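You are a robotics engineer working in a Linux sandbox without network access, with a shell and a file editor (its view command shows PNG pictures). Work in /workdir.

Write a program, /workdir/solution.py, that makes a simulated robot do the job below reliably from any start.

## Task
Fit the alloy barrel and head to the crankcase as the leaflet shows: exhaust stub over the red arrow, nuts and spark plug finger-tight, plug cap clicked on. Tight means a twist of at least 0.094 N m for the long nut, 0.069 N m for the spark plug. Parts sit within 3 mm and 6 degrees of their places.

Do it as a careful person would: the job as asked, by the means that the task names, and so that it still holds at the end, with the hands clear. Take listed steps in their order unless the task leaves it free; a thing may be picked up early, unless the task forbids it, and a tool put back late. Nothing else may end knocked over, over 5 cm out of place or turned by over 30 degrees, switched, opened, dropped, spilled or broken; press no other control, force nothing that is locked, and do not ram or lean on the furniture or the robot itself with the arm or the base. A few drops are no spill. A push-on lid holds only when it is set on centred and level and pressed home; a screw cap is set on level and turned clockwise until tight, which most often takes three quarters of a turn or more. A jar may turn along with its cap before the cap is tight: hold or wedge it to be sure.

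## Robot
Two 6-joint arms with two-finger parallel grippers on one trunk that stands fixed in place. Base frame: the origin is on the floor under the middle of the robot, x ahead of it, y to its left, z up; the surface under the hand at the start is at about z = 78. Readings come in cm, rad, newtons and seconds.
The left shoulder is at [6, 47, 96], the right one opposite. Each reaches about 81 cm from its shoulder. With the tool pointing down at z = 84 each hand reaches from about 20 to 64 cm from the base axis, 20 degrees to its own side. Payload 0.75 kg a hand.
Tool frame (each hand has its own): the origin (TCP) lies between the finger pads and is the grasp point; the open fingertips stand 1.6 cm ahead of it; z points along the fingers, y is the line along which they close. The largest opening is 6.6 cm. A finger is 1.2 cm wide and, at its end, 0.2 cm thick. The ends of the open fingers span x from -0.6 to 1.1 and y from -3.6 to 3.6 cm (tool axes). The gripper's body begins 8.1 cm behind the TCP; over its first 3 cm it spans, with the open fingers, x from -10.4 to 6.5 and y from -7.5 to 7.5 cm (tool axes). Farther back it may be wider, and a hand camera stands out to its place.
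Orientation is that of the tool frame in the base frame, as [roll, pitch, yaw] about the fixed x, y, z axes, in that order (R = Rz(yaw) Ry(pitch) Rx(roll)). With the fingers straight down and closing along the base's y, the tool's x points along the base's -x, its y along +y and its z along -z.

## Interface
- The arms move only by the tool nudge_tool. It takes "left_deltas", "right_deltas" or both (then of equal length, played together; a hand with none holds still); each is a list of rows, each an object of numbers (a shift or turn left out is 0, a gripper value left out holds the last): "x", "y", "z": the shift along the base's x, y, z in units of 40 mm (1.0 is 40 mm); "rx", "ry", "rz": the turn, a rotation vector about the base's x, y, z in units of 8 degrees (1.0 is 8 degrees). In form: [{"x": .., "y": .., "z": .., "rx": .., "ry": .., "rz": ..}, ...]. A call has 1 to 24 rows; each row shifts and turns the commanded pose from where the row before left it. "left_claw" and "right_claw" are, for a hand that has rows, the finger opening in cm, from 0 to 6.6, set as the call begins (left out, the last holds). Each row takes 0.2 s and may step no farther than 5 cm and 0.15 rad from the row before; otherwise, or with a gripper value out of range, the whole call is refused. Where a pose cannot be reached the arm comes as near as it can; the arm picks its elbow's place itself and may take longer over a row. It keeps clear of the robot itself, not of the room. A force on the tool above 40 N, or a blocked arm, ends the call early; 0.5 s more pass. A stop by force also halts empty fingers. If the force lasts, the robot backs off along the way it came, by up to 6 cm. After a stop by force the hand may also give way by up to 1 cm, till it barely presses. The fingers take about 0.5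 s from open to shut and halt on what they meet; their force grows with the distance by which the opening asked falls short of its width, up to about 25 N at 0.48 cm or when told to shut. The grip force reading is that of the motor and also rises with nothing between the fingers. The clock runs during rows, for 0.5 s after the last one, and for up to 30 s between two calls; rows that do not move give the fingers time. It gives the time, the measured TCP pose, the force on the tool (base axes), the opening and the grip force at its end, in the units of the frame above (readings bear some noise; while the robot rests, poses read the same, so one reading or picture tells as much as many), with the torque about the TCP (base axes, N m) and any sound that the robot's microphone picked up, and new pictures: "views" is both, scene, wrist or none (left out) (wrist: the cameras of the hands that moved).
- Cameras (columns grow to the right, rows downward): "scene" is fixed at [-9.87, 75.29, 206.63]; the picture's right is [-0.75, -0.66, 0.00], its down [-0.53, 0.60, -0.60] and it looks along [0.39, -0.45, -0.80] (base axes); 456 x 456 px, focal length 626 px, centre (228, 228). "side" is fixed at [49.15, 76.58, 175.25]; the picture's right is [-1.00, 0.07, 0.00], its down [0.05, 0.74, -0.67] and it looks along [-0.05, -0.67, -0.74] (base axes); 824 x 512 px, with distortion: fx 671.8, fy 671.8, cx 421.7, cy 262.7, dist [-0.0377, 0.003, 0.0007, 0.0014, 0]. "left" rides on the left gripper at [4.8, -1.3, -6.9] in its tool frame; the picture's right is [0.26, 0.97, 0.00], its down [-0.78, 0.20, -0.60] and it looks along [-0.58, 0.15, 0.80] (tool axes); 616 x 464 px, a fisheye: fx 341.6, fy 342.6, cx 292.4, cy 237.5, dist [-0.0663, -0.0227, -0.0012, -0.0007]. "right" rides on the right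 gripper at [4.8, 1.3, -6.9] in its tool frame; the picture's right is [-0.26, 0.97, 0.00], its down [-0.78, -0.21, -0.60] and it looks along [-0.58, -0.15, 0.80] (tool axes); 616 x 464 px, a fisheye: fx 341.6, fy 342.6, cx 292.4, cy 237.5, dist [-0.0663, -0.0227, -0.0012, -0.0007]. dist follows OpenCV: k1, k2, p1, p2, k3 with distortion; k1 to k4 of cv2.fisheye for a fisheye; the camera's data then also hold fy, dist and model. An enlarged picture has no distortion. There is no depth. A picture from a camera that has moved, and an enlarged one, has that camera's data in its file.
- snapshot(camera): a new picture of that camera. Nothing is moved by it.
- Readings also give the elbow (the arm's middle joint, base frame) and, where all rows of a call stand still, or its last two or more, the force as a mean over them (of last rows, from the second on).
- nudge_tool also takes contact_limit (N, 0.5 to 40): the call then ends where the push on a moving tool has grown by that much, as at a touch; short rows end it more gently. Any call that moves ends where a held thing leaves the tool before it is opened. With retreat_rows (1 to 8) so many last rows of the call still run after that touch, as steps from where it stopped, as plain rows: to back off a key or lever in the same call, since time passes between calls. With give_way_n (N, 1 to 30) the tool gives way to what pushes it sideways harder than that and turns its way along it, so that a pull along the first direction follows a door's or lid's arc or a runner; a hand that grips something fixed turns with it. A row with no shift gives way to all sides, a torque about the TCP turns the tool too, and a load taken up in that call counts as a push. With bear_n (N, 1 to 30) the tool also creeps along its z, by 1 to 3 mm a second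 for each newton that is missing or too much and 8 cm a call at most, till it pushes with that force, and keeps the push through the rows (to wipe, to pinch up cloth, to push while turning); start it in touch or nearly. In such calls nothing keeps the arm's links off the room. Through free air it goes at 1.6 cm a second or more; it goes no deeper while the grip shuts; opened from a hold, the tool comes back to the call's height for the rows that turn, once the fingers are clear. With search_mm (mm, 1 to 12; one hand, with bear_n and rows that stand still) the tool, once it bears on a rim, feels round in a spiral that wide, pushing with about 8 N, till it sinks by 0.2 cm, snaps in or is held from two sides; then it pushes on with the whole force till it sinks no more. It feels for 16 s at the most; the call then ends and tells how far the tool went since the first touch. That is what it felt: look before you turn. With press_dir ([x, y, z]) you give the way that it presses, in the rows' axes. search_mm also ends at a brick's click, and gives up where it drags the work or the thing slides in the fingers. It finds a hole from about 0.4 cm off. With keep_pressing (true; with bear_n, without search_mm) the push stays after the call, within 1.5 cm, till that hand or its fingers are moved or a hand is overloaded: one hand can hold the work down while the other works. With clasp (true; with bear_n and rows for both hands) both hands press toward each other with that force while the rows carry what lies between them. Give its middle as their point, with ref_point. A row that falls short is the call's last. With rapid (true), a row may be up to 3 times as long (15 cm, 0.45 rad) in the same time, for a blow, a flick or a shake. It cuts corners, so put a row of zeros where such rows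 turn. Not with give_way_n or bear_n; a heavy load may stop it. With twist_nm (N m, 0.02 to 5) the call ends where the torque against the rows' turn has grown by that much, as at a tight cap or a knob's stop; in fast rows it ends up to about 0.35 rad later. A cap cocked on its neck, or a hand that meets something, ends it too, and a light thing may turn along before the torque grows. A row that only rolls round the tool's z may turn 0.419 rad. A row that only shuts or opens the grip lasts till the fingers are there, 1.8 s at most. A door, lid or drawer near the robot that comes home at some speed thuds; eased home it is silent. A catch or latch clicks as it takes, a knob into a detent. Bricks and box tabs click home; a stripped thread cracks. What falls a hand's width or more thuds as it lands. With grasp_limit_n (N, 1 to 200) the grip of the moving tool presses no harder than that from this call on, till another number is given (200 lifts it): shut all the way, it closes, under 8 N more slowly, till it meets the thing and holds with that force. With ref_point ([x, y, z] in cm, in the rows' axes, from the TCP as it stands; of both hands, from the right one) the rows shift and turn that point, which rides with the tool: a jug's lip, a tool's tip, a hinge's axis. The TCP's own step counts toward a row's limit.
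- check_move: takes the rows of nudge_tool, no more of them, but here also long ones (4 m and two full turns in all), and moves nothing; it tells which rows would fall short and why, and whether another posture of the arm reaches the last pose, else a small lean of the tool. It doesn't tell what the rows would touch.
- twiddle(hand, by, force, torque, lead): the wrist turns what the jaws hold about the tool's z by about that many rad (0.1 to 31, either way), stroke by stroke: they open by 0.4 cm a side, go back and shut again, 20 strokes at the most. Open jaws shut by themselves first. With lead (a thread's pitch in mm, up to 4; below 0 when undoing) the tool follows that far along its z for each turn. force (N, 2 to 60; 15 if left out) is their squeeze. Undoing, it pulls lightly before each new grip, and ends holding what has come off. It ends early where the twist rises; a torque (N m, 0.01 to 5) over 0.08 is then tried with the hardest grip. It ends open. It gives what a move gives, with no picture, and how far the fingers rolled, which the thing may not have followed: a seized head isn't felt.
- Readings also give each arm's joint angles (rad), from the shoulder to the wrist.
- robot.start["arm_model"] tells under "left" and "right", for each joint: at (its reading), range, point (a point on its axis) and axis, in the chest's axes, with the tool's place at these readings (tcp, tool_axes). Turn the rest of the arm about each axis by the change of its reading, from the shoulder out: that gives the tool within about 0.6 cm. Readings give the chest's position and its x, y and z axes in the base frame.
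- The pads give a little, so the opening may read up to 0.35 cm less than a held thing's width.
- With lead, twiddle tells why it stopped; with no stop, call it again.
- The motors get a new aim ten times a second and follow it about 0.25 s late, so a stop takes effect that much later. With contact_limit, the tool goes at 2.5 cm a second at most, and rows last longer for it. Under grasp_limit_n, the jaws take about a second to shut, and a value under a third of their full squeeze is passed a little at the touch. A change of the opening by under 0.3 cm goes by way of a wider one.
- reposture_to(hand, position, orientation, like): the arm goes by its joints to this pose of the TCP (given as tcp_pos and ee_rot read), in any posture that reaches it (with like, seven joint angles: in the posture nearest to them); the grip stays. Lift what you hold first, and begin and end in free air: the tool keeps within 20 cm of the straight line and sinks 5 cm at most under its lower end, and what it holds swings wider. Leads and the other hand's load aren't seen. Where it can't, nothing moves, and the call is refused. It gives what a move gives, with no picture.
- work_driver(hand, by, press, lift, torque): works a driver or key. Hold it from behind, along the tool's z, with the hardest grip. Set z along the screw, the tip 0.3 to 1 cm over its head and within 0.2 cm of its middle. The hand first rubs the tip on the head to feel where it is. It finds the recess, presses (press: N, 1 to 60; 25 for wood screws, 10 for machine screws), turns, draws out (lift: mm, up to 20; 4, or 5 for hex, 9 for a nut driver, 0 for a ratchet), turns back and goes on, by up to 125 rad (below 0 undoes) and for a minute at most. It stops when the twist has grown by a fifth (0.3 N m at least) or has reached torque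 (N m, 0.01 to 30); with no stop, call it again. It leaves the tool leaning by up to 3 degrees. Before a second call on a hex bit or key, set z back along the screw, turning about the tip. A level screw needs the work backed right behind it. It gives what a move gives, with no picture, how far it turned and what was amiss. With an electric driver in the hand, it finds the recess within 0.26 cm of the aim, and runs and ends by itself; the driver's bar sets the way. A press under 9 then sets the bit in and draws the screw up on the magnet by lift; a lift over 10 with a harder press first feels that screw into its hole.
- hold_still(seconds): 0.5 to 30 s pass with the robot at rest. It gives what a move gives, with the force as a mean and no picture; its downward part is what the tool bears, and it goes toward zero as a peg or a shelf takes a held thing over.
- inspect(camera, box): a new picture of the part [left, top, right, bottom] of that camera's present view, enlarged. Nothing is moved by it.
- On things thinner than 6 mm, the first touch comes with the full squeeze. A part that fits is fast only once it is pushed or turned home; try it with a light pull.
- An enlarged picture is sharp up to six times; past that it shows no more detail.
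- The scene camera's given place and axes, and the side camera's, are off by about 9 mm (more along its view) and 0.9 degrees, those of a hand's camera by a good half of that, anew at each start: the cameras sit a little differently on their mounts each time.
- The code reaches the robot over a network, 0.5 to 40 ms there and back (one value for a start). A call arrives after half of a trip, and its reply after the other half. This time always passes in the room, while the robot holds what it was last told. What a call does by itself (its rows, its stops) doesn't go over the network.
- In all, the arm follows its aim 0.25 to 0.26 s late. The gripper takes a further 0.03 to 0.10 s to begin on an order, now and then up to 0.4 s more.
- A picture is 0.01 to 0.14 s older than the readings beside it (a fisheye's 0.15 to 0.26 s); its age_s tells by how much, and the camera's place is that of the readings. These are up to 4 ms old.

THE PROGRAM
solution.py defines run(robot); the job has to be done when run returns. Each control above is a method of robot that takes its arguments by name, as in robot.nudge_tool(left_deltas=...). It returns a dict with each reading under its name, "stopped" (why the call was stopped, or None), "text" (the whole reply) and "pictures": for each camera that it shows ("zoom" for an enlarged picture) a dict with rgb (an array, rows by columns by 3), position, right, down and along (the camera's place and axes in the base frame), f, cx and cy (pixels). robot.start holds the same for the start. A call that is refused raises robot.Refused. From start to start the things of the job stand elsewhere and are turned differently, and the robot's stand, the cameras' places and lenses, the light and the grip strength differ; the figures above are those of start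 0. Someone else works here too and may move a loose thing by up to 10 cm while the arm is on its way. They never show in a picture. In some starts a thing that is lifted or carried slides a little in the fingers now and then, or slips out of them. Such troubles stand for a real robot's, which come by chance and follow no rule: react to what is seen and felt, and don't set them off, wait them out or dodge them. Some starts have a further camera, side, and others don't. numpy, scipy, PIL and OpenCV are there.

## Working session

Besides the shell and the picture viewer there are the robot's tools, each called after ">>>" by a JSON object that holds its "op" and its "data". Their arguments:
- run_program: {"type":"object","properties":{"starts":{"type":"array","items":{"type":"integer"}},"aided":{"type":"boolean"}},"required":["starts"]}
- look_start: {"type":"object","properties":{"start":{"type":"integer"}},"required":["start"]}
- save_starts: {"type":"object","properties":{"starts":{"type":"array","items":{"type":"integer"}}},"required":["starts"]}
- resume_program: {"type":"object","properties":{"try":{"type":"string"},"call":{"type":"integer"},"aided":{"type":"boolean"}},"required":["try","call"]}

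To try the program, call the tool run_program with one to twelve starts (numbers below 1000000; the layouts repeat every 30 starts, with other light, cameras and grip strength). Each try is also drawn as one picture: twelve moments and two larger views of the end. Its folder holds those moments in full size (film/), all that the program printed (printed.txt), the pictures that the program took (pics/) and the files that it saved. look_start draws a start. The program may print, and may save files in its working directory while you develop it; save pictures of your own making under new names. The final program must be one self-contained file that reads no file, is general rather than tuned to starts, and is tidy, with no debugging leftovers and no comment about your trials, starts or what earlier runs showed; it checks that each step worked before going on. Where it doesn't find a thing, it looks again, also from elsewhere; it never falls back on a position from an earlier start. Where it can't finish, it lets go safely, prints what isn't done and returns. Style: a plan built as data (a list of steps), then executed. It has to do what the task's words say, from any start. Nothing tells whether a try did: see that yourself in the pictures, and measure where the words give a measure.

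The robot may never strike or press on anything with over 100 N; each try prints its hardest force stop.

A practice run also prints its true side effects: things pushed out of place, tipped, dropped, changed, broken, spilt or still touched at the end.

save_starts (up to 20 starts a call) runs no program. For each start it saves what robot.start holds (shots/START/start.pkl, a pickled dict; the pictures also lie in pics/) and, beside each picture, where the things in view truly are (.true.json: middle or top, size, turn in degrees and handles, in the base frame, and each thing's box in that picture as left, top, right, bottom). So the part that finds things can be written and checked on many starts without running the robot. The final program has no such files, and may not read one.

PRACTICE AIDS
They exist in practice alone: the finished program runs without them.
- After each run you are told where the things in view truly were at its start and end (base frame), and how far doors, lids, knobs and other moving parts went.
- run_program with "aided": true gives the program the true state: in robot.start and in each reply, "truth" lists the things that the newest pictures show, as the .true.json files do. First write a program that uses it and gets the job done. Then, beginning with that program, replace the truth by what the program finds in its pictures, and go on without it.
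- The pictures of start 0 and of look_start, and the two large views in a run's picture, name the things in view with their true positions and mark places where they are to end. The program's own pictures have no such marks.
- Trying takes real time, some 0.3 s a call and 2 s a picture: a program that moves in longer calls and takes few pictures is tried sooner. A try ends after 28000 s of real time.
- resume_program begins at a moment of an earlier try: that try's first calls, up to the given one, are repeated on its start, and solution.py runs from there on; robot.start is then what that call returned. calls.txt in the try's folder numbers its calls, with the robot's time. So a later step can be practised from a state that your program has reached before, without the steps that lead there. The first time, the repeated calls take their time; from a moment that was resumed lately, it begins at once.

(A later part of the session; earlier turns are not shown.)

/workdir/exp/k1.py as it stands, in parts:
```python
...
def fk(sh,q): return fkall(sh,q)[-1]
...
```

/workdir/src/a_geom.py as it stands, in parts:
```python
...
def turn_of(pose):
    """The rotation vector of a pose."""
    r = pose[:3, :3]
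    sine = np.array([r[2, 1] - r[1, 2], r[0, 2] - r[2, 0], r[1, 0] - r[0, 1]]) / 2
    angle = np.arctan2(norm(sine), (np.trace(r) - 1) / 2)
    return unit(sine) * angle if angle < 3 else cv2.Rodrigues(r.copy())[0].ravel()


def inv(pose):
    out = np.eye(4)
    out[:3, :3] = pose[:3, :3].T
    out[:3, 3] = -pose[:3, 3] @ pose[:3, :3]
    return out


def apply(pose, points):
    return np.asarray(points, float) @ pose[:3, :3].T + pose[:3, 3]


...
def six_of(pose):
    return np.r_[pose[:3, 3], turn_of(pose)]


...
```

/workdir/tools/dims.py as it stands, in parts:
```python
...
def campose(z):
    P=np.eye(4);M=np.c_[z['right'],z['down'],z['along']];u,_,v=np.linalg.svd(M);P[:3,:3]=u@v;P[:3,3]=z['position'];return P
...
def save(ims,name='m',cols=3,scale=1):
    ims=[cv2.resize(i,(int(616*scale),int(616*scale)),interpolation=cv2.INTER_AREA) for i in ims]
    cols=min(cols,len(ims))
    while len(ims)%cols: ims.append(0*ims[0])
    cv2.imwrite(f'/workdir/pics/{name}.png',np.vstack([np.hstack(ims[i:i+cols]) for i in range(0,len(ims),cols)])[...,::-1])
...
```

```bash
cd /workdir; cat src/c_fit.py; cat exp/base0.py; cat tools/dims.py; cat tools/lay.py; cat exp/k1.py
```

```text
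# ---------------------------------------------------------------- fitting shapes to pictures

class View:
    """An undistorted picture, its camera's pose, and the things that may hide others in it."""

    def __init__(self, picture, pose, screens=()):
        self.rgb = picture["rgb"]
        self.f = picture["f"]
        self.centre = np.array([picture["cx"], picture["cy"]]) - 0.5
        self.size = np.array(self.rgb.shape[1::-1])
        self.pose = pose
        self.screens = list(screens)
        self.tones = cv2.GaussianBlur(100 * np.log(self.rgb.astype(np.float32) + 40), (0, 0), 0.9)
        self._slopes = {}

    def project(self, points):
        local = apply(inv(self.pose), points)
        return local[..., :2] / np.maximum(local[..., 2:], 0.1) * self.f + self.centre

    def rays(self, pixels):
        return unit(at_height((np.atleast_2d(pixels) - self.centre) / self.f, 1)) @ self.pose[:3, :3].T

    def on_level(self, pixels, z):
        """Where the rays through these pixels meet the level z."""
        rays, eye = self.rays(pixels), self.pose[:3, 3]
        return eye + rays * (z - eye[2]) / np.minimum(rays[:, 2:], -0.02)

    def shows(self, points, screens=()):
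        pixels = self.project(points)
        shown = ((pixels > 3) & (pixels < self.size - 4)).all(axis=1)
        for shape, pose in self.screens + list(screens):
            if shown.any():
                back = inv(pose)
                shown[shown] = ~shape.hides(apply(back, points[shown]),
                                            apply(back, self.pose[:3, 3]), grow=0.06)
        return shown

    def outline(self, shape, pose, screens=()):
        """The shape's visible edge points (own frame), their pixels and the edges' normals."""
        points, tangents = shape.outline(apply(inv(pose), self.pose[:3, 3]))
        shown = self.shows(apply(pose, points), screens)
        points, tangents = points[shown], tangents[shown]
        pixels = self.project(apply(pose, points))
        along = unit(self.project(apply(pose, points + 0.01 * tangents)) - pixels)
        return points, pixels, along[:, ::-1] * [-1, 1]

    def sample(self, image, pixels):
        return cv2.remap(image, pixels.astype(np.float32), None, cv2.INTER_LINEAR,
                         borderMode=cv2.BORDER_REPLICATE)

    def edges_near(self, pixels, normals, reach):
        """Offsets along the normals, and strengths (0 to 1), of the picture's edges nearby."""
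        steps = np.arange(-reach - 2, reach + 3)
        comb = pixels[:, None] + steps[:, None] * normals[:, None]
        side = normals[:, None, ::-1] * [-1.5, 1.5]
        tones = sum(self.sample(self.tones, comb + k * side) for k in (-1, 0, 1)) / 3
        slope = norm(tones[:, 2:] - tones[:, :-2], axis=2) / 2
        before, here, after = slope[:, :-2], slope[:, 1:-1], slope[:, 2:]
        peak = (here > before) & (here >= after) & (here > 1.2)
        offsets = steps[2:-2] + 0.5 * (after - before) / np.maximum(2 * here - before - after, 1e-6)
        return np.where(peak, offsets, 0), peak * here ** 2 / (here ** 2 + 25)

    def slopes(self, scale):
        """For eight directions, how clear an edge across that direction each pixel shows."""
        if scale not in self._slopes:
            small = cv2.resize(self.tones, None, fx=1 / scale, fy=1 / scale,
                               interpolation=cv2.INTER_AREA)
            gx, gy = (cv2.Sobel(small, -1, *d) / 8 for d in ((1, 0), (0, 1)))
            xx, xy, yy = (gx * gx).sum(axis=2), (gx * gy).sum(axis=2), (gy * gy).sum(axis=2)
            power = xx + yy + 1e-6
            angles = np.arange(8, dtype=np.float32)[:, None, None] * np.float32(np.pi / 4)
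            agree = (np.cos(angles) * (xx - yy) + np.sin(angles) * 2 * xy) / power
            self._slopes[scale] = (np.maximum(agree, 0) ** 2 - 0.2) * power / (power + 20) / 0.8
        return self._slopes[scale]

    def best_shift(self, pixels, normals, reach, scale):
        """The shift, within reach pixels, that lays an outline best on edges, and its score."""
        slopes, r = self.slopes(scale), int(np.ceil(reach / scale))
        slopes = np.pad(slopes, ((0, 0), (r, r + 1), (r, r + 1)))
        cells = np.round((pixels + 0.5) / scale - 0.5).astype(int)
        bins = np.round(np.arctan2(normals[:, 1], normals[:, 0]) * 8 / np.pi).astype(int) % 8
        total = np.zeros((2 * r + 1, 2 * r + 1), np.float32)
        for (x, y), k in zip(cells, bins):
            total += slopes[k, y:y + 2 * r + 1, x:x + 2 * r + 1]
        _, score, _, where = cv2.minMaxLoc(total)
        return (np.array(where) - r) * scale, score / max(len(cells), 1)


class Fit:
    """A fitted pose, its information matrix (own frame), and how many edge points agree."""

    def __init__(self, pose, information=None, share=0.0, count=0):
        self.pose, self.information, self.share, self.count = pose, information, share, count


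def doubt(pose, place, tilt, yaw=None, height=None, about=(0, 0, 0)):
    """Information matrix (own frame) of a pose known this well (cm, degrees) at one of its points."""
    spread = np.r_[place, place, place if height is None else height,
                   np.array([tilt, tilt, tilt if yaw is None else yaw]) * DEG]
    to_base = np.kron(np.eye(2), pose[:3, :3])
    to_base[:3, 3:] = pose[:3, :3] @ np.cross(np.eye(3), about).T
    return to_base.T @ np.diag(spread ** -2.0) @ to_base


def slide_onto(view, shape, pose, reach, grain=0.15, level=False, screens=()):
    """Moves a pose across the view, by up to reach cm, to where its outline meets most edges."""
    points, pixels, normals = view.outline(shape, pose, screens)
    if len(points) < 12:
        return pose, 0.0
    middle = apply(pose, points.mean(axis=0))
    per_cm = view.f / max(apply(inv(view.pose), middle)[2], 1)
    step, score = view.best_shift(pixels, normals, min(reach * per_cm, 300),
                                  int(np.clip(round(grain * per_cm), 1, 12)))
    if level:
        moved = view.on_level(view.project(middle) + step, middle[2])[0] - middle
    else:
        moved = view.pose[:3, :2] @ step / per_cm
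    return shift(moved) @ pose, score


def edge_rates(view, pose, points, normals):
    """How far (pixels) each edge point moves along its normal with each of the pose's freedoms."""
    relative = inv(view.pose) @ pose
    local = apply(relative, points)
    depth = local[:, 2:]
    rate = np.c_[normals, -(normals * local[:, :2] / depth).sum(axis=1)] * view.f / depth
    rate = rate @ relative[:3, :3]
    return np.c_[rate, np.cross(points, rate)]


def fit_shape(views, shape, pose, prior, reach=0.3, screens=(), mean=None):
    """Refines a pose, at most reach cm off, till the shape's outline lies on the pictures' edges."""
    mean = pose if mean is None else mean
    fit = Fit(pose)
    for width in (reach, reach / 2, reach / 4, reach / 8, 0):
        rates, offsets, strengths, sigmas = [], [], [], []
        for view in views:
            points, pixels, normals = view.outline(shape, pose, screens)
            if len(points) < 8:
                continue
            rate = edge_rates(view, pose, points, normals)
            sigma = np.clip(max(width / 2, 0.015) * np.median(norm(rate[:, :3], axis=1)), 0.8, 20)
            offset, strength = view.edges_near(pixels, normals, int(2.5 * sigma + 2))
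            best = np.argsort(-strength, axis=1)[:, :5]
            rates.append(rate)
            offsets.append(np.take_along_axis(offset, best, axis=1))
            strengths.append(np.take_along_axis(strength, best, axis=1))
            sigmas.append(np.full((len(points), 1), sigma))
        if not rates:
            return Fit(pose)
        rate, offset, strength, sigma = map(np.concatenate, (rates, offsets, strengths, sigmas))
        step, drift = np.zeros(6), six_of(inv(mean) @ pose)
        for _ in range(6):
            near = np.exp(-0.5 * ((offset - (rate @ step)[:, None]) / sigma) ** 2)
            match = strength * near
            match /= match.sum(axis=1, keepdims=True) + 0.1
            information = rate.T @ (rate * match.sum(axis=1, keepdims=True) / sigma ** 2)
            pull = rate.T @ (match * offset / sigma ** 2).sum(axis=1)
            step = np.linalg.solve(information + prior, pull - prior @ drift)
        pose = pose @ pose_of(step)
        agree = ((near > 0.3) & (strength > 0.12)).any(axis=1)
        fit = Fit(pose, information, agree.mean(), agree.sum())
    return fit
import numpy as np, cv2, time, pickle
from scipy.spatial.transform import Rotation as Ro
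def Rx(a): return Ro.from_rotvec([a,0,0]).as_matrix()
def Ry(a): return Ro.from_rotvec([0,a,0]).as_matrix()
def Rz(a): return Ro.from_rotvec([0,0,a]).as_matrix()
def T(R=np.eye(3),p=(0,0,0)):
    M=np.eye(4);M[:3,:3]=R;M[:3,3]=p;return M
def rv(R): return Ro.from_matrix(R).as_rotvec()
rad=np.radians
class Arm:
    def __init__(s,robot,h):
        s.robot=robot;s.h=h;s.sh=np.array([6,47 if h=='left' else -47,96.0]);s.take(robot.start);s.cmd=s.pose.copy();s.log=[]
    def take(s,r):
        s.r=r;h=s.h
        s.pose=T(Ro.from_euler('xyz',r[h+'_ee_rot']).as_matrix(),r[h+'_tcp_pos'])
        s.q=np.array(r[h+'_joint angles']);s.F=np.array(r.get(h+'_mean force',r[h+'_wrist_force']));s.w=r[h+'_gripper_width']
    def show(s,tag=''):
        r=s.r;h=s.h
        print(tag,r['t'],'pos',r[h+'_tcp_pos'],'lag',np.round(s.cmd[:3,3]-s.pose[:3,3],2),np.round(np.degrees(rv(s.cmd[:3,:3]@s.pose[:3,:3].T)),1),'F',s.F,'M',r[h+'_wrist_torque'],'w',s.w,r[h+'_grip_force'],r['stopped'] or '',r.get('sound',''))
    def go(s,G,step=4.0,claw=None,rest=0,**kw):
        d=G[:3,3]-s.cmd[:3,3];w=rv(G[:3,:3]@s.cmd[:3,:3].T)
        n=max(1,int(np.ceil(max(np.linalg.norm(d)/step,np.linalg.norm(w)/0.14))))
        row=dict(zip(['x','y','z','rx','ry','rz'],map(float,list(d/n/4)+list(np.degrees(w)/n/8))))
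        rows=[row]*n+[{}]*rest
        if claw is not None: kw[s.h+'_claw']=claw
        for i in range(0,len(rows),24):
            s.take(s.robot.nudge_tool(**{s.h+'_deltas':rows[i:i+24]},**kw))
            if s.r['stopped']:
                print('STOP',s.r['stopped']);s.cmd=s.pose.copy();return False
        s.cmd=G.copy();return True
    def by(s,d,**kw): return s.go(T(p=d)@s.cmd,**kw)
    def lean(s,p,tilt=0,roll=0):
        a=np.arctan2(p[1]-s.sh[1],p[0]-s.sh[0])
        return T(Rz(a)@Ry(np.pi-rad(tilt))@Rz(rad(roll)),p)
    def reach(s,G): return np.linalg.norm(G[:3,3]-19.96*G[:3,2]-s.sh)
    def cam(s):
        k=1 if s.h=='right' else -1
        R=Ro.from_matrix(np.array([[-.26*k,.97,0],[-.78,-.205*k,-.6],[-.58,-.15*k,.8]]).T).as_matrix()
        return T(R,[4.8,1.3*k,-6.9])
    def zoom(s,p,r,tag=''):
        C=s.pose@s.cam();v=C[:3,:3].T@(np.array(p)-C[:3,3]);d=np.linalg.norm(v)
        th=np.arccos(v[2]/d);td=th*(1-.0663*th**2-.0227*th**4);u=v[:2]/np.linalg.norm(v[:2])*td*342+[292,237];e=r/d*342
        box=[max(0,int(u[0]-e)),max(0,int(u[1]-e)),min(616,int(u[0]+e)),min(464,int(u[1]+e))]
        return s.box(box,tag)
    def box(s,box,tag=''):
        try: z=s.robot.inspect(camera=s.h,box=box)['pictures']['zoom']
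        except s.robot.Refused as e: print('refused',e); return
        s.log.append(dict(z,tag=tag,q=s.q,pose=s.pose,cmd=s.cmd,w=s.w,hand=s.h,F=s.F));return z
    def view(s,p,dist,tilt,roll,off=20):
        G=s.lean(p,tilt,roll);c=s.cam()[:3,3];k=1 if s.h=='right' else -1
        v=np.array([-np.sin(rad(off)),-.15*k,np.cos(rad(off))]);v/=np.linalg.norm(v)
        G[:3,3]=np.array(p)-G[:3,:3]@(c+v*dist);return G
import sys,pickle
exec(open('/workdir/src/a_geom.py').read());exec(open('/workdir/src/c_fit.py').read())
S=3.2527
ST=[(S,S),(-S,S),(-S,-S),(S,-S)]
def campose(z):
    P=np.eye(4);M=np.c_[z['right'],z['down'],z['along']];u,_,v=np.linalg.svd(M);P[:3,:3]=u@v;P[:3,3]=z['position'];return P
def draw(view,items,img=None):
    img=view.rgb.copy() if img is None else img
    for sh,po in items:
        _,px,n=view.outline(sh,po)
        for p in px: cv2.circle(img,tuple(np.round(p*16).astype(int)),14,(255,0,255),-1,cv2.LINE_AA,4)
    return img
def save(ims,name='m',cols=3,scale=1):
    ims=[cv2.resize(i,(int(616*scale),int(616*scale)),interpolation=cv2.INTER_AREA) for i in ims]
    cols=min(cols,len(ims))
    while len(ims)%cols: ims.append(0*ims[0])
    cv2.imwrite(f'/workdir/pics/{name}.png',np.vstack([np.hstack(ims[i:i+cols]) for i in range(0,len(ims),cols)])[...,::-1])
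def gasket(half=4.853,rc=1.0,bore=2.7,hole=.45,t=.1):
    s=Shape(.3).loop(rectangle(half,half,rc),t).circle(bore,t).prism(rectangle(half,half,rc,steps=2),0,t)
    for c in ST: s.circle(hole,t,c)
    return s
def head(half=5.653,rc=1.9,t=1.0,hole=.43,rb=1.1,zb=1.7,rh=.55,top=3.0,ft=.15,y1=1.4,y2=2.8,y3=4.9,a0=1.6,b0=5.1,a1=1.6,b1=5.1,b2=1.5,b3=3.6):
    s=Shape(.3).loop(rectangle(half,half,rc),t).loop(rectangle(half,half,rc),0).prism(rectangle(half,half,rc,steps=3),0,t)
    for c in ST: s.circle(hole,t,c)
    s.circle(rb,zb).circle(rh,zb).cone(rb,t,rb,zb)
    fins=[(k*a0,k*b0,0) for k in(1,-1)]+[(k*a1,k*b1,j*y1) for k in(1,-1) for j in (1,-1)]+[(-b2,b2,j*y2) for j in(1,-1)]+[(-b3,b3,j*y3) for j in(1,-1)]
    for a,b,y in fins:
        o=rectangle(abs(b-a)/2,ft,centre=((a+b)/2,y));s.loop(o,top).prism(o,t,top)
        for p in o: s.line([*p,t+.6],[*p,top])
    return s
def barrel(h0=5.25,rc=1.6,bore=2.05,hole=.43,pitch=.7,h1=5.35,h2=5.45,h3=5.55,h4=5.65,h5=5.55,h6=5.45,h7=5.35,h8=5.25,ft=.25,rs=1.3,zs=3.0,ls=6.95,z1=6.3,hb=4.85,rcb=1.0):
    s=Shape(.3).loop(rectangle(h0,h0,rc),7).circle(bore,7).prism(rectangle(h0,h0,rc,steps=3),6.7,7)
    for c in ST: s.circle(hole,7,c)
    for k,h in enumerate([h1,h2,h3,h4,h5,h6,h7,h8]):
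        z=z1-k*pitch
        s.loop(rectangle(h,h,rc),z).loop(rectangle(h,h,rc),z-ft).prism(rectangle(h,h,rc,steps=3),z-ft,z)
    s.prism(rectangle(4,4),0,7).loop(rectangle(hb,hb,rcb),0).prism(rectangle(hb,hb,rcb,steps=2),0,.5)
    s.add(Shape(.15).cone(rs,5.6,rs,ls).circle(rs,ls).prism(ring(rs,10),3,5.6),frame([0,0,zs],-EY,EX))
    return s
def case(px=7.5,py=6.8,pt=1.0,dh=4.6,drc=1.2,dz=10.4,dz0=7.4,well=2.55,pr=2.0,pz=14.0,sr=.3,sz=20.1,ax=1.3,ay0=4.5,ay1=6.3,bx=6.3,by=5.6,br=.48,bz=1.3,cz=4.5,cl=6.8,cr0=.9,cr1=.7):
    s=Shape(.35).loop(rectangle(px,py),pt).loop(rectangle(px,py),0).prism(rectangle(px,py),0,pt)
    s.loop(np.array([[ax,-ay0],[-ax,-ay0],[0,-ay1]]),pt)
    for c in rectangle(bx,by): s.circle(br,bz,c)
    s.loop(rectangle(dh,dh,drc),dz).loop(rectangle(dh,dh,drc),dz0).prism(rectangle(dh,dh,drc,steps=3),dz0,dz).circle(well,dz).cone(pr,dz,pr,pz).prism(ring(1.6,10),pz,pz+.6)
    for c in ST: s.cone(sr,dz,sr,sz-.1,c).circle(sr-.07,sz,c)
    s.prism(rectangle(3.5,4.2),pt,dz0)
    for k in (1,-1): s.add(Shape(.2).cone(cr0,4.8,cr1,cl).circle(cr1,cl).prism(ring(1.6,8),3,4.8),frame([0,0,cz],k*EX,EZ))
    return s
import inspect as _i
def bundle(fn,views,poses,free=None,fixed=(),iters=6,sig0=3,**init):
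    par={k:v.default for k,v in _i.signature(fn).parameters.items()};par.update(init)
    names=[k for k in (free or par) if k not in fixed];n=len(names)
    for it in range(iters):
        sh=fn(**par);sig=max(.8,sig0*.7**it)
        alts=[fn(**{**par,k:par[k]+1e-6}) for k in names]
        N=n+6*len(views);H=np.eye(N)*1;H[:n,:n]*=30;g=np.zeros(N);rows=[]
        for i,(v,po) in enumerate(zip(views,poses)):
            pts,px,nr=v.outline(sh,po);J=np.zeros((len(pts),N));J[:,n+6*i:n+6*i+6]=edge_rates(v,po,pts,nr)
            for j,a in enumerate(alts):
                p2,px2,_=v.outline(a,po)
                if len(p2)!=len(pts):
                    from scipy.spatial import cKDTree
                    d,ix=cKDTree(p2).query(pts);px2=np.where(d[:,None]<1e-4,px2[ix],px)
                J[:,j]=((px2-px)*nr).sum(1)/1e-6
            o,s=v.edges_near(px,nr,int(2.5*sig+2));rows.append((J,o,s))
        J,o,s=map(np.concatenate,zip(*rows));x=np.zeros(N)
        for _ in range(8):
            m=s*np.exp(-.5*((o-(J@x)[:,None])/sig)**2);m/=m.sum(1,keepdims=True)+.1
            A=J.T@(J*m.sum(1,keepdims=True))/sig**2+H;x=np.linalg.solve(A,J.T@(m*o).sum(1)/sig**2)
        for j,k in enumerate(names): par[k]+=x[j]
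        for i in range(len(views)): poses[i]=poses[i]@pose_of(x[n+6*i:n+6*i+6])
    sd=np.sqrt(np.diag(np.linalg.inv(A)))
    print(fn.__name__,', '.join(f'{k}={par[k]:.3f}'+(f'(±{sd[j]:.2f})' if sd[j]>.015 else '') for j,k in enumerate(names)),'match',m.sum(1).mean().round(2))
    return fn(**par),par
def initfit(v,sh,po,reach=3,n=12,spread=3,grain=.25,r2=.5):
    best=None;rng=np.random.default_rng(0)
    for k in range(n):
        p=po@pose_of(np.r_[rng.normal(0,.5,3),rng.normal(0,spread*DEG,3)]*(k>0))
        p,sc=slide_onto(v,sh,p,reach,grain)
        f=fit_shape([v],sh,p,doubt(p,2,5),r2);f=fit_shape([v],sh,f.pose,doubt(p,2,5),r2/2)
        if best is None or f.share>best.share: best=f
    return best
ST[:]=[(2.8,2.8),(-2.8,2.8),(-2.8,-2.8),(2.8,-2.8)]
def btop(h0=4.69,rc=1.6,bore=2.05,hole=.39):
    t=Shape(.3).loop(rectangle(h0,h0,rc),7).circle(bore,7).prism(rectangle(h0,h0,rc,steps=3),6.7,7)
    for c in ST: t.circle(hole,7,c)
    return t
PAR={'crankcase':(case,dict(py=6.798, pt=0.853, dh=3.912, drc=0.959, dz=10.524, dz0=6.576, well=2.539, pr=1.997, pz=14.000, sr=0.265, sz=19.835, ax=1.650, ay0=4.766, ay1=6.610, bx=6.427, by=5.731, br=0.396, bz=1.139, cz=4.828, cl=6.208, cr0=0.755, cr1=0.599)),
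'cylinder head':(head,dict(half=4.7, rc=1.559, t=1.138, hole=0.381, rb=1.062, zb=1.787, rh=0.534, top=2.948, ft=0.121, y1=1.300, y2=2.8, y3=4.35, a0=1.739, b0=4.58, a1=1.732, b1=4.58, b2=1.478, b3=3.28)),
'alloy barrel':(btop,{}),'base gasket':(gasket,dict(half=4.0,rc=1.0,bore=2.35,hole=.4)),'copper head gasket':(gasket,dict(half=3.6,rc=.83,bore=2.08,hole=.38))}
def truepose(t):
    p=flat(*t['centre'][:2],t['foot_top_z'][0],t['yaw']*DEG)
    if t['name']=='cylinder head': p=p@turn(EZ*90*DEG)
    if t['name']=='alloy barrel': p=p@shift(0,.65,1)
    return p
PAR['crankcase'][1].update(px=7.437, py=6.747, pt=0.869, dh=3.895, drc=0.995, dz=10.475, dz0=6.564, well=2.515, pr=1.988, sr=0.254, sz=19.728, ax=1.655, ay0=4.726, ay1=6.562, bx=6.388, by=5.690, br=0.393, bz=1.155, cz=4.831, cl=6.174, cr0=0.751, cr1=0.588)
PAR['base gasket'][1].update(half=3.891, rc=0.993, bore=2.551, hole=0.388)
PAR['copper head gasket'][1].update(half=3.585, rc=0.803, bore=2.096, hole=0.396)
PAR['alloy barrel'][1].update(h0=4.668, rc=1.534, bore=2.060, hole=0.396)
import json,pickle,glob
def things(s):
    th={}
    for f in glob.glob(f'/workdir/shots/{s}/pics/*.true.json'):
        for t in json.load(open(f))['things']:
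            th[(t['name'],tuple(t['centre']))]=t
    return [th[k] for k in sorted(th)]
if __name__=='__main__':
  ab={'alloy barrel':'BAR','base gasket':'BG','copper head gasket':'CG','crankcase':'CC','cylinder head':'HD','engine parts board':'brd','long nut':'n','plug cap':'cap','spark plug':'sp'}
  for s in list(range(30))+[30,31,60,61]:
    st=pickle.load(open(f'shots/{s}/start.pkl','rb'))
    print('==',s,st['left_tcp_pos'],st['right_tcp_pos'],st['chest position'][2], 'side' in st['pictures'])
    print('  ',' | '.join(f"{ab.get(t['name'],t['name'])} {t['centre'][0]},{t['centre'][1]},{t['centre'][2]} y{t.get('yaw')}"+(f" T{t['tilt']}" if t.get('tilt') else '') for t in things(s) if 'scale' not in t['name']))
exec(open('/workdir/tools/dims.py').read())
from scipy.optimize import least_squares
np.set_printoptions(suppress=True,linewidth=170,precision=2)
def fkall(sh,q):
    a=shift(sh)@turn(EZ*q[0]);b=a@turn(EY*q[1]);c=b@shift(5.955,0,30)@turn(EY*q[2]);d=c@shift(0,0,30)@turn(EZ*q[3]);e=d@turn(EY*q[4]);f=e@shift(0,0,19.96)@turn(EZ*q[5])
    return a,b,c,d,e,f
def fk(sh,q): return fkall(sh,q)[-1]
def ik(sh,P):
    w=P[:3,3]-19.96*P[:3,2]-sh;q0=np.arctan2(w[1],w[0]);d=norm(w);L=np.hypot(5.955,30);b=np.arctan2(5.955,30)
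    bend=np.arccos(np.clip((d*d-L*L-900)/(60*L),-1,1));q1=np.arctan2(norm(w[:2]),w[2])-np.arctan2(30*np.sin(bend),L+30*np.cos(bend))-b;q2=bend+b
    R=(turn(EZ*q0)@turn(EY*(q1+q2)))[:3,:3].T@P[:3,:3]
    return np.array([q0,q1,q2,np.arctan2(R[1,2],R[0,2]),np.arccos(R[2,2]),np.arctan2(R[2,1],-R[2,0])])
def grav(sh,q):
    F=fkall(sh,q);ax=[F[0][:3,2],F[1][:3,1],F[2][:3,1],F[3][:3,2],F[4][:3,1],F[5][:3,2]]
    ms=[(1,.79,apply(F[1],[2,0,22.6])),(2,.32,apply(F[2],[0,0,10.5])),(3,.41,apply(F[3],[0,0,-4.9])),(4,.115,apply(F[4],[0,0,4.7])),(5,.85,apply(F[5],[-1,0,-9.5]))]
    return np.array([sum(np.cross(p-F[j][:3,3],[0,0,-9.81*m])@ax[j]/100 for k,m,p in ms if k>=j) for j in range(6)])
if __name__=='__main__':
  for run in ['007_start29','007_start19','007_start28']:
    tr,log=pickle.load(open(f'runs/{run}/log.pkl','rb'));th={t['name']:t for t in tr}
    fits=[f for f in pickle.load(open(f'runs/{run}/fits.pkl','rb')) if f[3]>.83]
    for hand in ('right','left'):
        sh=np.array([6,47 if hand=='left' else -47,96.]);D=[]
        for i,p,I,s in fits:
            z=log[i]
            if z['hand']!=hand: continue
            if run[-2:]=='28' and hand=='right' and i>7 and z['tag']=='crankcase': continue
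            if hand=='right' and i>38: continue
            q=ik(sh,z['pose']);C=campose(z)
            cov=np.linalg.inv(I)*9+np.diag([.01]*3+[.0007]*3)**2
            D.append((z['tag'],q,inv(z['pose'])@C,inv(C)@p,np.linalg.cholesky(np.linalg.inv(cov)).T,grav(sh,q),ik(sh,z['cmd'])-q))
        tags=sorted({d[0] for d in D})
        for mode in ('off','off+grav','off+grav+lag','off+sign'):
            def res(x,raw=False):
                r=[]
                for tag,q,X,rel,W,g,lag in D:
                    dq=x[:6]*DEG+x[12:18]*DEG*(np.tanh(g/.05) if 'sign' in mode else g)*(mode!='off')+x[18:24]*lag*('lag' in mode)
                    k=24+4*tags.index(tag);o=flat(*x[k:k+3])@truepose(th[tag])@turn(EZ*x[k+3]*DEG)
                    Tt=fk(sh,q+dq);est=Tt@pose_of(np.r_[x[6:9],x[9:12]*DEG])@X@rel
                    if raw: r.append(six_of(inv(Tt)@o@inv(est)@Tt)*[1,1,1,57,57,57])
                    else: r.append(W@six_of(inv(est)@o))
                if raw: return np.array(r)
                return np.r_[np.concatenate(r),x[:24]/3,x[11]*100,x[24:]/np.tile([.04,.04,.03,.3],len(tags))]
            r=least_squares(res,np.zeros(24+4*len(tags)),loss='soft_l1',f_scale=3);x=r.x
            print(run,hand,len(D),mode,'cost %.0f'%r.cost,'rms',np.sqrt((res(x,True)**2).mean(0)),'off',x[:6],'cam',x[6:11],'g',x[13:18] if mode!='off' else '',x[18:24] if 'lag' in mode else '')
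```

View /workdir/start0/pics/000_scene.png

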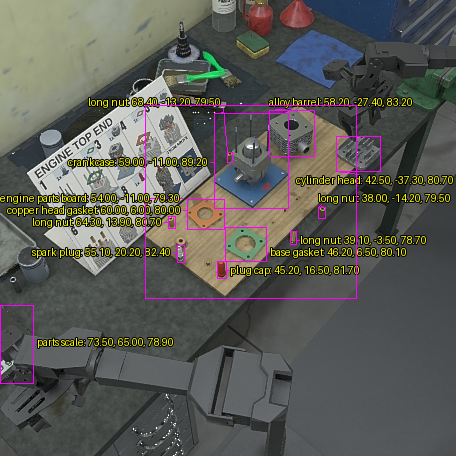

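View /workdir/start0/pics/000_side.png

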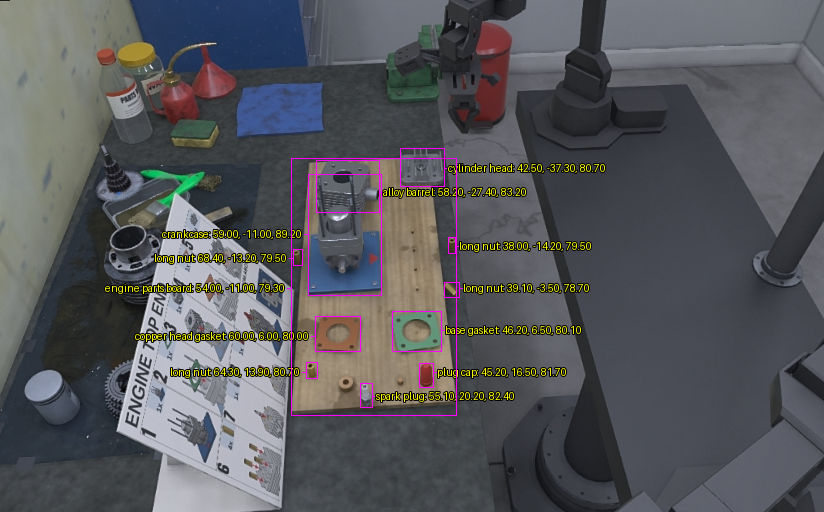

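```bash
cd /workdir; export OMP_NUM_THREADS=1 OPENBLAS_NUM_THREADS=1; cat > exp/v1.py <<'E'
exec(open('/workdir/tools/dims.py').read())
tr,log=pickle.load(open('runs/007_start29/log.pkl','rb'))
F=[z for z in log if z['tag']=='fingers']
for z in F: print(z['hand'],z['w'],z['f'],z['cx'],z['cy'],six_of(inv(z['pose'])@campose(z)).round(4))
save([z['rgb'] for z in F],'m',4,.7)
for r in (19,28):
    tr,log=pickle.load(open(f'runs/007_start{r}/log.pkl','rb'))
    F=[z for z in log if z['tag']=='fingers']
    for z in F[::4]: print(z['hand'],z['w'],z['f'],z['cx'],z['cy'],six_of(inv(z['pose'])@campose(z)).round(4))
log=pickle.load(open('runs/005_start17/log.pkl','rb'))
print([z['tag'] for z in log])
F=[z for z in log if z['tag'] in('plug','cap','nut','nutl')]
save([z['rgb'] for z in F],'m2',5,.5)
E
python exp/v1.py; python tools/lay.py | grep == | head -40
```

```text
right 6.39 540.7 289.5 366.7 [ 4.7233  1.1945 -7.0386 -0.4485 -0.5831  1.759 ]
right 4.35 540.7 289.5 366.7 [ 4.706   1.1942 -7.013  -0.4496 -0.5824  1.7588]
right 2.45 540.7 289.5 366.7 [ 4.7294  1.1846 -6.9982 -0.4497 -0.5835  1.7589]
right 0.9 540.7 289.5 366.7 [ 4.7358  1.1776 -7.0238 -0.4494 -0.5829  1.7583]
left 6.6 540.7 289.5 366.7 [ 4.7467 -1.324  -6.916  -0.5426 -0.4192  1.2638]
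left 4.49 540.7 289.5 366.7 [ 4.7763 -1.3098 -6.9149 -0.5447 -0.4192  1.2639]
left 2.5 540.7 289.5 366.7 [ 4.7815 -1.3159 -6.9146 -0.5447 -0.4201  1.2634]
left 0.98 540.7 289.5 366.7 [ 4.7571 -1.3265 -6.9272 -0.5431 -0.4197  1.2643]
right 6.59 540.7 289.5 366.7 [ 4.7055  1.282  -6.8939 -0.4468 -0.5812  1.7604]
left 6.57 540.7 289.5 366.7 [ 4.8189 -1.2477 -6.9413 -0.5418 -0.4195  1.2653]
right 6.48 540.7 289.5 366.7 [ 4.8533  1.296  -6.8176 -0.4498 -0.5835  1.759 ]
left 6.61 540.7 289.5 366.7 [ 4.8479 -1.2173 -6.847  -0.5429 -0.4188  1.2637]
['head', 'head', 'head', 'head', 'barrel', 'barrel', 'barrel', 'barrel', 'case', 'case', 'case', 'case', 'bg', 'bg', 'cg', 'plug', 'plug', 'cap', 'cap', 'nut', 'nut', 'nutl', 'nutl']
== 0 [37.55, 64.8, 103.91] [35.73, -21.59, 105.08] 95.99 True
== 1 [27.16, 10.04, 107.8] [38.56, -26.71, 105.13] 95.98 True
== 2 [28.4, 5.09, 105.02] [34.51, -23.5, 105.19] 95.99 True
== 3 [26.42, 11.72, 108.05] [26.28, -11.98, 109.06] 95.99 True
== 4 [33.1, 12.18, 105.05] [32.35, -14.04, 105.09] 96.0 True
== 5 [28.13, 6.58, 104.95] [32.82, -25.9, 110.67] 96.0 True
== 6 [26.99, 10.38, 109.71] [29.5, -19.52, 113.93] 96.0 True
== 7 [28.31, 5.58, 104.9] [29.38, -19.67, 110.32] 96.0 True
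== 8 [31.71, 15.58, 104.98] [32.48, -13.84, 104.98] 95.99 True
== 9 [26.33, 11.97, 109.53] [33.27, -11.55, 105.03] 95.98 True
== 10 [28.23, 5.9, 104.92] [33.0, -25.73, 112.21] 96.0 True
== 11 [28.72, 2.48, 104.87] [41.7, -36.39, 108.8] 95.99 True
== 12 [28.47, 4.42, 104.87] [31.92, -26.95, 110.02] 96.0 True
== 13 [33.35, 11.5, 104.97] [26.77, -10.85, 109.07] 96.0 True
== 14 [27.8, 7.88, 105.02] [35.44, -22.09, 105.13] 96.01 True
== 15 [36.18, 67.06, 104.19] [34.42, -23.79, 109.08] 95.99 True
== 16 [32.4, 14.02, 104.98] [31.0, -16.93, 110.29] 96.01 True
== 17 [28.27, 5.68, 104.88] [32.51, -26.34, 112.09] 96.02 True
== 18 [28.66, 2.95, 107.67] [28.53, -20.97, 111.3] 96.01 True
== 19 [32.16, 14.6, 105.0] [26.73, -10.97, 109.51] 96.01 True
== 20 [31.49, 16.12, 108.24] [31.61, -15.63, 104.99] 95.99 True
== 21 [32.42, 13.95, 105.01] [27.86, -7.6, 109.74] 95.99 True
== 22 [28.29, 5.63, 105.06] [41.31, -36.39, 109.03] 95.99 True
== 23 [31.7, 15.61, 104.97] [31.42, -16.09, 109.24] 96.0 True
== 24 [28.73, 2.22, 104.93] [32.64, -39.29, 115.52] 96.0 True
== 25 [36.19, 67.15, 103.84] [29.34, -19.81, 112.55] 96.0 True
== 26 [27.16, 9.73, 108.68] [26.51, -11.45, 109.62] 95.99 True
== 27 [31.57, 15.91, 105.0] [27.6, -8.22, 104.92] 96.02 True
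== 28 [28.53, 4.19, 104.88] [32.13, -26.73, 111.4] 95.99 True
== 29 [33.37, 11.45, 104.95] [31.93, -15.06, 105.07] 96.0 True
== 30 [28.49, 4.52, 104.89] [33.98, -24.33, 109.31] 96.02 True
== 31 [28.39, 5.19, 107.7] [30.58, -17.59, 108.0] 95.99 True
== 60 [28.64, 3.23, 104.85] [42.09, -37.95, 107.51] 95.99 True
== 61 [28.29, 5.8, 107.64] [31.26, -16.36, 105.15] 96.0 True
```

View /workdir/pics/m.png

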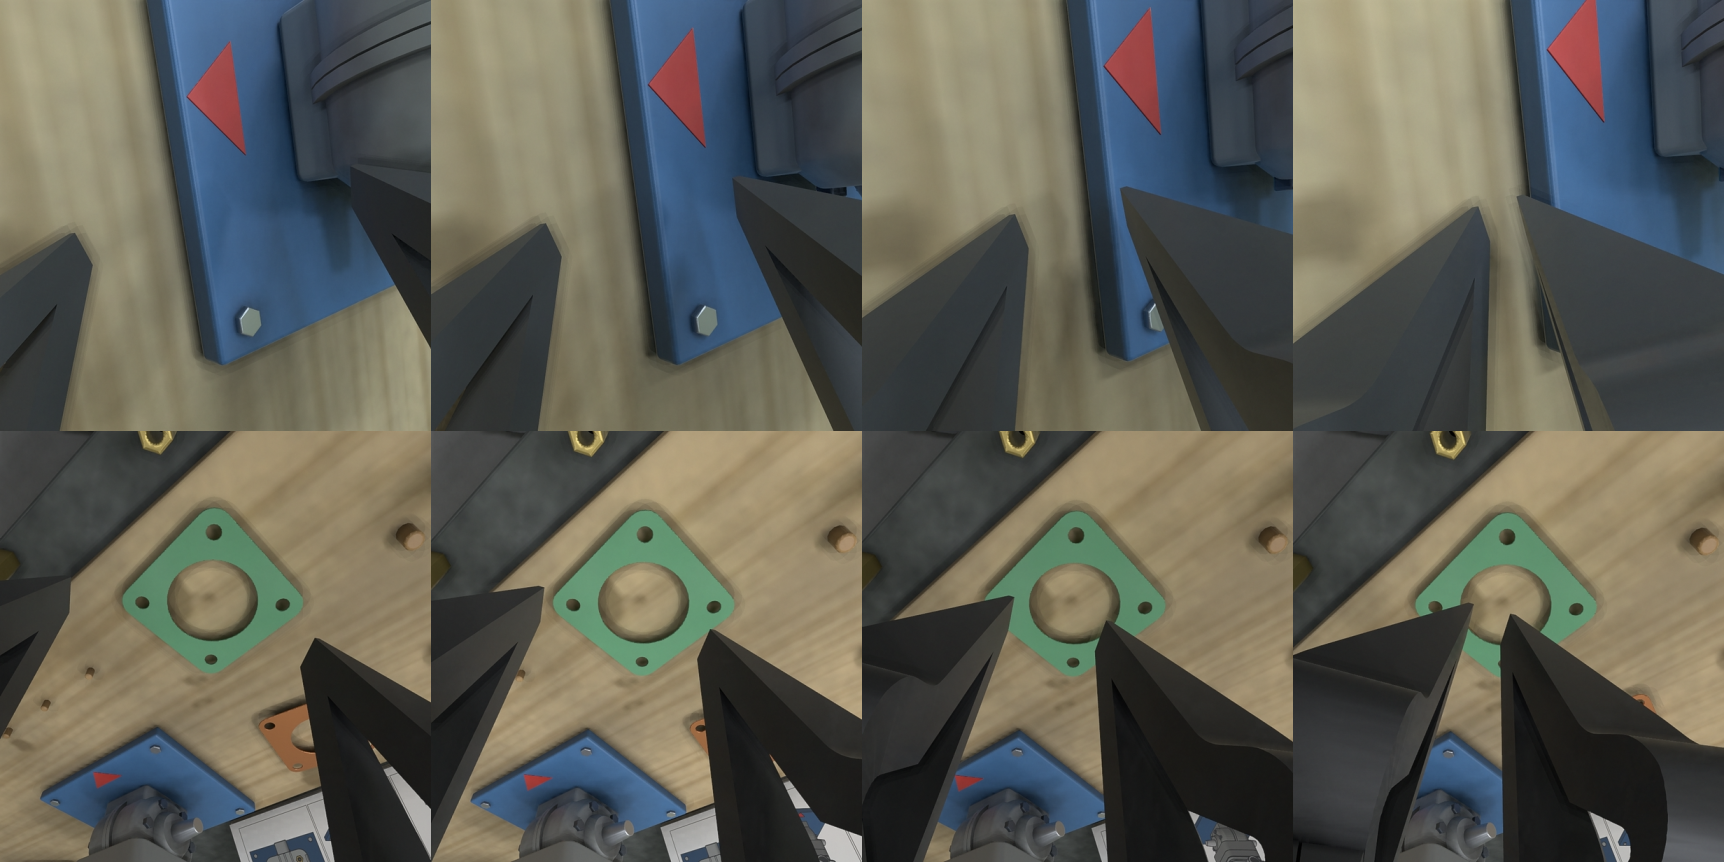

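View /workdir/pics/m2.png

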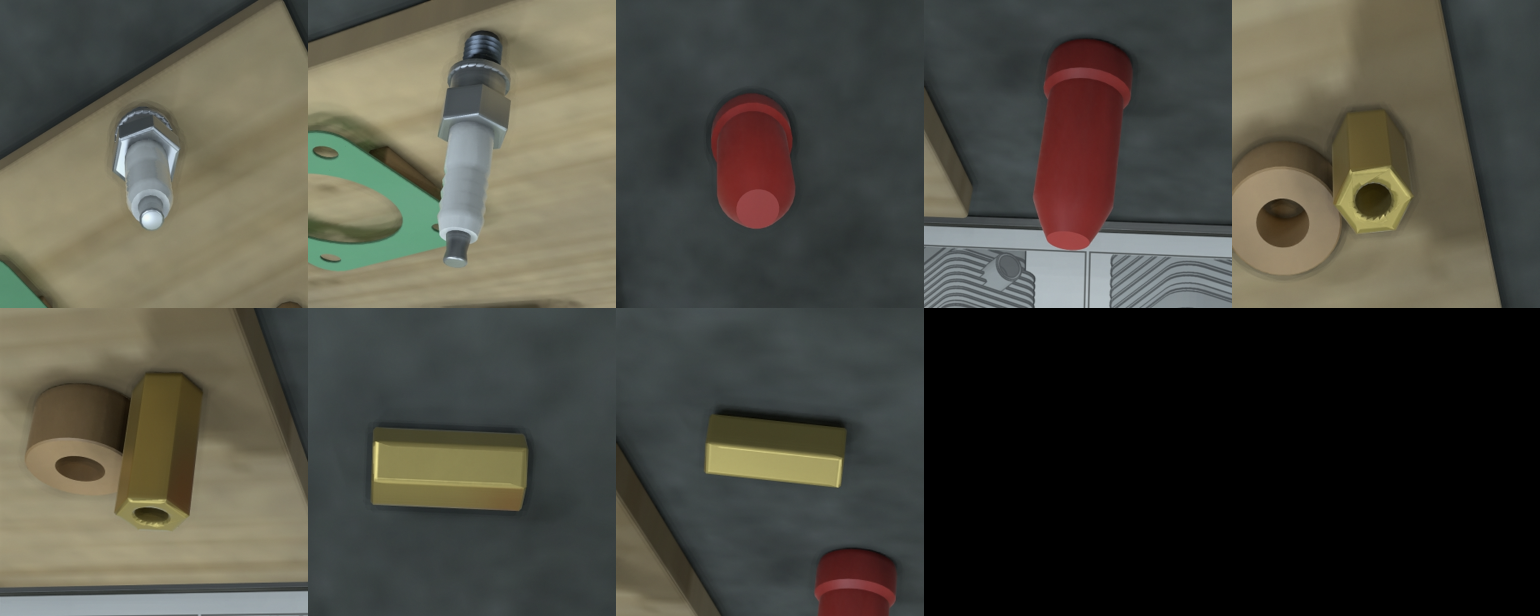

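```bash
cd /workdir; export OMP_NUM_THREADS=1 OPENBLAS_NUM_THREADS=1; cat > exp/v2.py <<'E'
src=open('/workdir/exp/k1.py').read().split("if __name__")[0];exec(src)
np.set_printoptions(precision=3)
for r in (29,19,28):
  tr,log=pickle.load(open(f'runs/007_start{r}/log.pkl','rb'))
  for hand in ('right','left'):
    sh=np.array([6,47 if hand=='left' else -47,96.]);k=1 if hand=='right' else -1
    A=[];B=[];Cc=[];D=[];E=[]
    for z in log:
        if z['hand']!=hand: continue
        q=np.delete(z['q'],2)*[k,1,1,k,1,k]
        C=campose(z);F=fk(sh,q)
        A.append(six_of(inv(z['pose'])@C));B.append(six_of(inv(F)@C));Cc.append(np.r_[z['pose'][:3,3]-F[:3,3],turn_of(z['pose']@inv(F))])
    A,B,Cc=map(np.array,(A,B,Cc))
    m=A.mean(0)
    D=np.array([np.array(z['position'])-apply(z['pose'],m[:3]) for z in log if z['hand']==hand])
    print(r,hand,len(A),'\n tcp->cam',A.mean(0),A.std(0)*[1,1,1,57,57,57],'\n fk->cam',B.mean(0),B.std(0)*[1,1,1,57,57,57],'\n tcp-fk',Cc.mean(0),Cc.std(0)*[1,1,1,57,57,57])
print({k:log[3][k] for k in log[3] if k not in('rgb','pose','cmd')})
E
python exp/v2.py; python - <<'E'
import pickle
s=pickle.load(open('/workdir/shots/3/start.pkl','rb'))
print(s['arm_model']['right']);print({k:v for k,v in s.items() if k not in('pictures','arm_model','text','scene','left','right','side')})
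E
```

```text
29 right 45 
 tcp->cam [ 4.736  1.254 -6.987 -0.449 -0.582  1.759] [0.066 0.06  0.037 0.056 0.055 0.046] 
 fk->cam [ 4.735  1.253 -6.973 -0.449 -0.583  1.759] [0.07  0.066 0.054 0.055 0.056 0.058] 
 tcp-fk [ 0.004 -0.003 -0.013  0.     0.    -0.001] [0.028 0.025 0.034 0.061 0.058 0.055]
29 left 43 
 tcp->cam [ 4.791 -1.302 -6.911 -0.543 -0.419  1.264] [0.04  0.03  0.016 0.056 0.04  0.036] 
 fk->cam [ 4.784 -1.297 -6.889 -0.544 -0.419  1.263] [0.034 0.03  0.025 0.05  0.056 0.044] 
 tcp-fk [ 0.023  0.003 -0.015 -0.    -0.     0.001] [0.027 0.023 0.029 0.059 0.055 0.065]
19 right 46 
 tcp->cam [ 4.751  1.3   -6.92  -0.448 -0.582  1.76 ] [0.067 0.044 0.022 0.076 0.08  0.048] 
 fk->cam [ 4.743  1.311 -6.903 -0.448 -0.583  1.761] [0.076 0.052 0.039 0.083 0.075 0.067] 
 tcp-fk [-0.007  0.013 -0.007  0.001  0.    -0.001] [0.027 0.028 0.044 0.061 0.067 0.067]
19 left 43 
 tcp->cam [ 4.814 -1.253 -6.934 -0.543 -0.419  1.264] [0.027 0.032 0.017 0.06  0.082 0.038] 
 fk->cam [ 4.811 -1.254 -6.917 -0.543 -0.42   1.263] [0.033 0.037 0.036 0.05  0.094 0.064] 
 tcp-fk [ 0.011 -0.005 -0.008 -0.    -0.     0.001] [0.029 0.024 0.039 0.07  0.068 0.046]
28 right 45 
 tcp->cam [ 4.824  1.286 -6.865 -0.449 -0.583  1.759] [0.066 0.052 0.035 0.075 0.068 0.043] 
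 fk->cam [ 4.827  1.282 -6.848 -0.45  -0.584  1.76 ] [0.067 0.06  0.04  0.088 0.066 0.061] 
 tcp-fk [ 0.002  0.005 -0.015  0.     0.    -0.001] [0.024 0.032 0.041 0.062 0.061 0.059]
28 left 43 
 tcp->cam [ 4.866 -1.251 -6.848 -0.543 -0.419  1.264] [0.047 0.029 0.017 0.076 0.07  0.038] 
 fk->cam [ 4.858 -1.247 -6.827 -0.544 -0.42   1.263] [0.05  0.037 0.025 0.069 0.069 0.044] 
 tcp-fk [ 0.015 -0.005 -0.013 -0.    -0.     0.001] [0.027 0.024 0.03  0.072 0.057 0.063]
{'position': array([ 40.  , -22.22, 108.49]), 'right': array([-0.475,  0.878,  0.056]), 'down': array([0.469, 0.199, 0.86 ]), 'along': array([ 0.744,  0.435, -0.507]), 'f': 350.5, 'cx': 396.6, 'cy': 493.2, 'age_s': 0.238, 'tag': 'crankcase', 'q': array([ 0.613,  0.187,  0.   ,  1.45 ,  0.009,  1.101, -0.134]), 'w': 6.6, 'hand': 'right', 'F': array([-4.92, -3.99, -2.23])}
{'at': [1.04598, 0.17575, 0.0, 1.24302, -0.00052, 1.73817, 1.04144], 'range': [[-3.05433, 3.05433], [-1.81514, 1.22173], [0.0, 0.0], [0.03491, 3.10669], [-3.05433, 3.05433], [-1.8326, 2.19911], [-3.05433, 3.05433]], 'point': [[6.0, -47.0, -4.81], [6.0, -47.0, 0.0], [6.0, -47.0, 0.0], [11.57, -37.39, 28.5], [21.47, -20.28, 31.52], [26.43, -11.72, 33.04], [26.35, -11.87, 22.57]], 'axis': [[0.0, 0.0, 1.0], [-0.8654, 0.5011, 0.0], [0.0, 0.0, 0.0], [-0.8654, 0.5011, 0.0], [0.4954, 0.8554, 0.1514], [-0.8653, 0.5012, -0.0004], [-0.0073, -0.0135, -0.9999]], 'slides': [False, False, False, False, False, False, False], 'tcp': [26.29, -11.99, 13.07], 'tool_axes': [[-1.0, -0.0036, 0.0065], [-0.0037, 0.9999, -0.0135], [-0.0065, -0.0135, -0.9999]]}
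{'stopped': None, 't': 0.0, 'left_tcp_pos': [26.42, 11.72, 108.05], 'left_ee_rot': [3.126, -0.009, 3.138], 'left_wrist_force': [0.4, -0.1, 0.5], 'left_wrist_torque': [0.03, -0.01, 0.02], 'left_gripper_width': 6.59, 'left_grip_force': 0.1, 'left_joint angles': [1.045, 0.183, 0.0, 1.265, 0.0, 1.709, 1.042], 'left_elbow': [11.89, 37.13, 124.5], 'right_tcp_pos': [26.28, -11.98, 109.06], 'right_ee_rot': [-3.127, -0.007, -3.138], 'right_wrist_force': [0.1, 0.1, 0.3], 'right_wrist_torque': [-0.02, 0.0, -0.01], 'right_gripper_width': 6.6, 'right_grip_force': 0.1, 'right_joint angles': [1.045, 0.176, 0.0, 1.243, 0.0, 1.738, 1.042], 'right_elbow': [11.38, -37.34, 124.4], 'chest position': [-0.0, 0.02, 95.99], 'chest axes': [[1.0, 0.0, 0.0], [0.0, 1.0, 0.0], [0.0, 0.0, 1.0]]}
```

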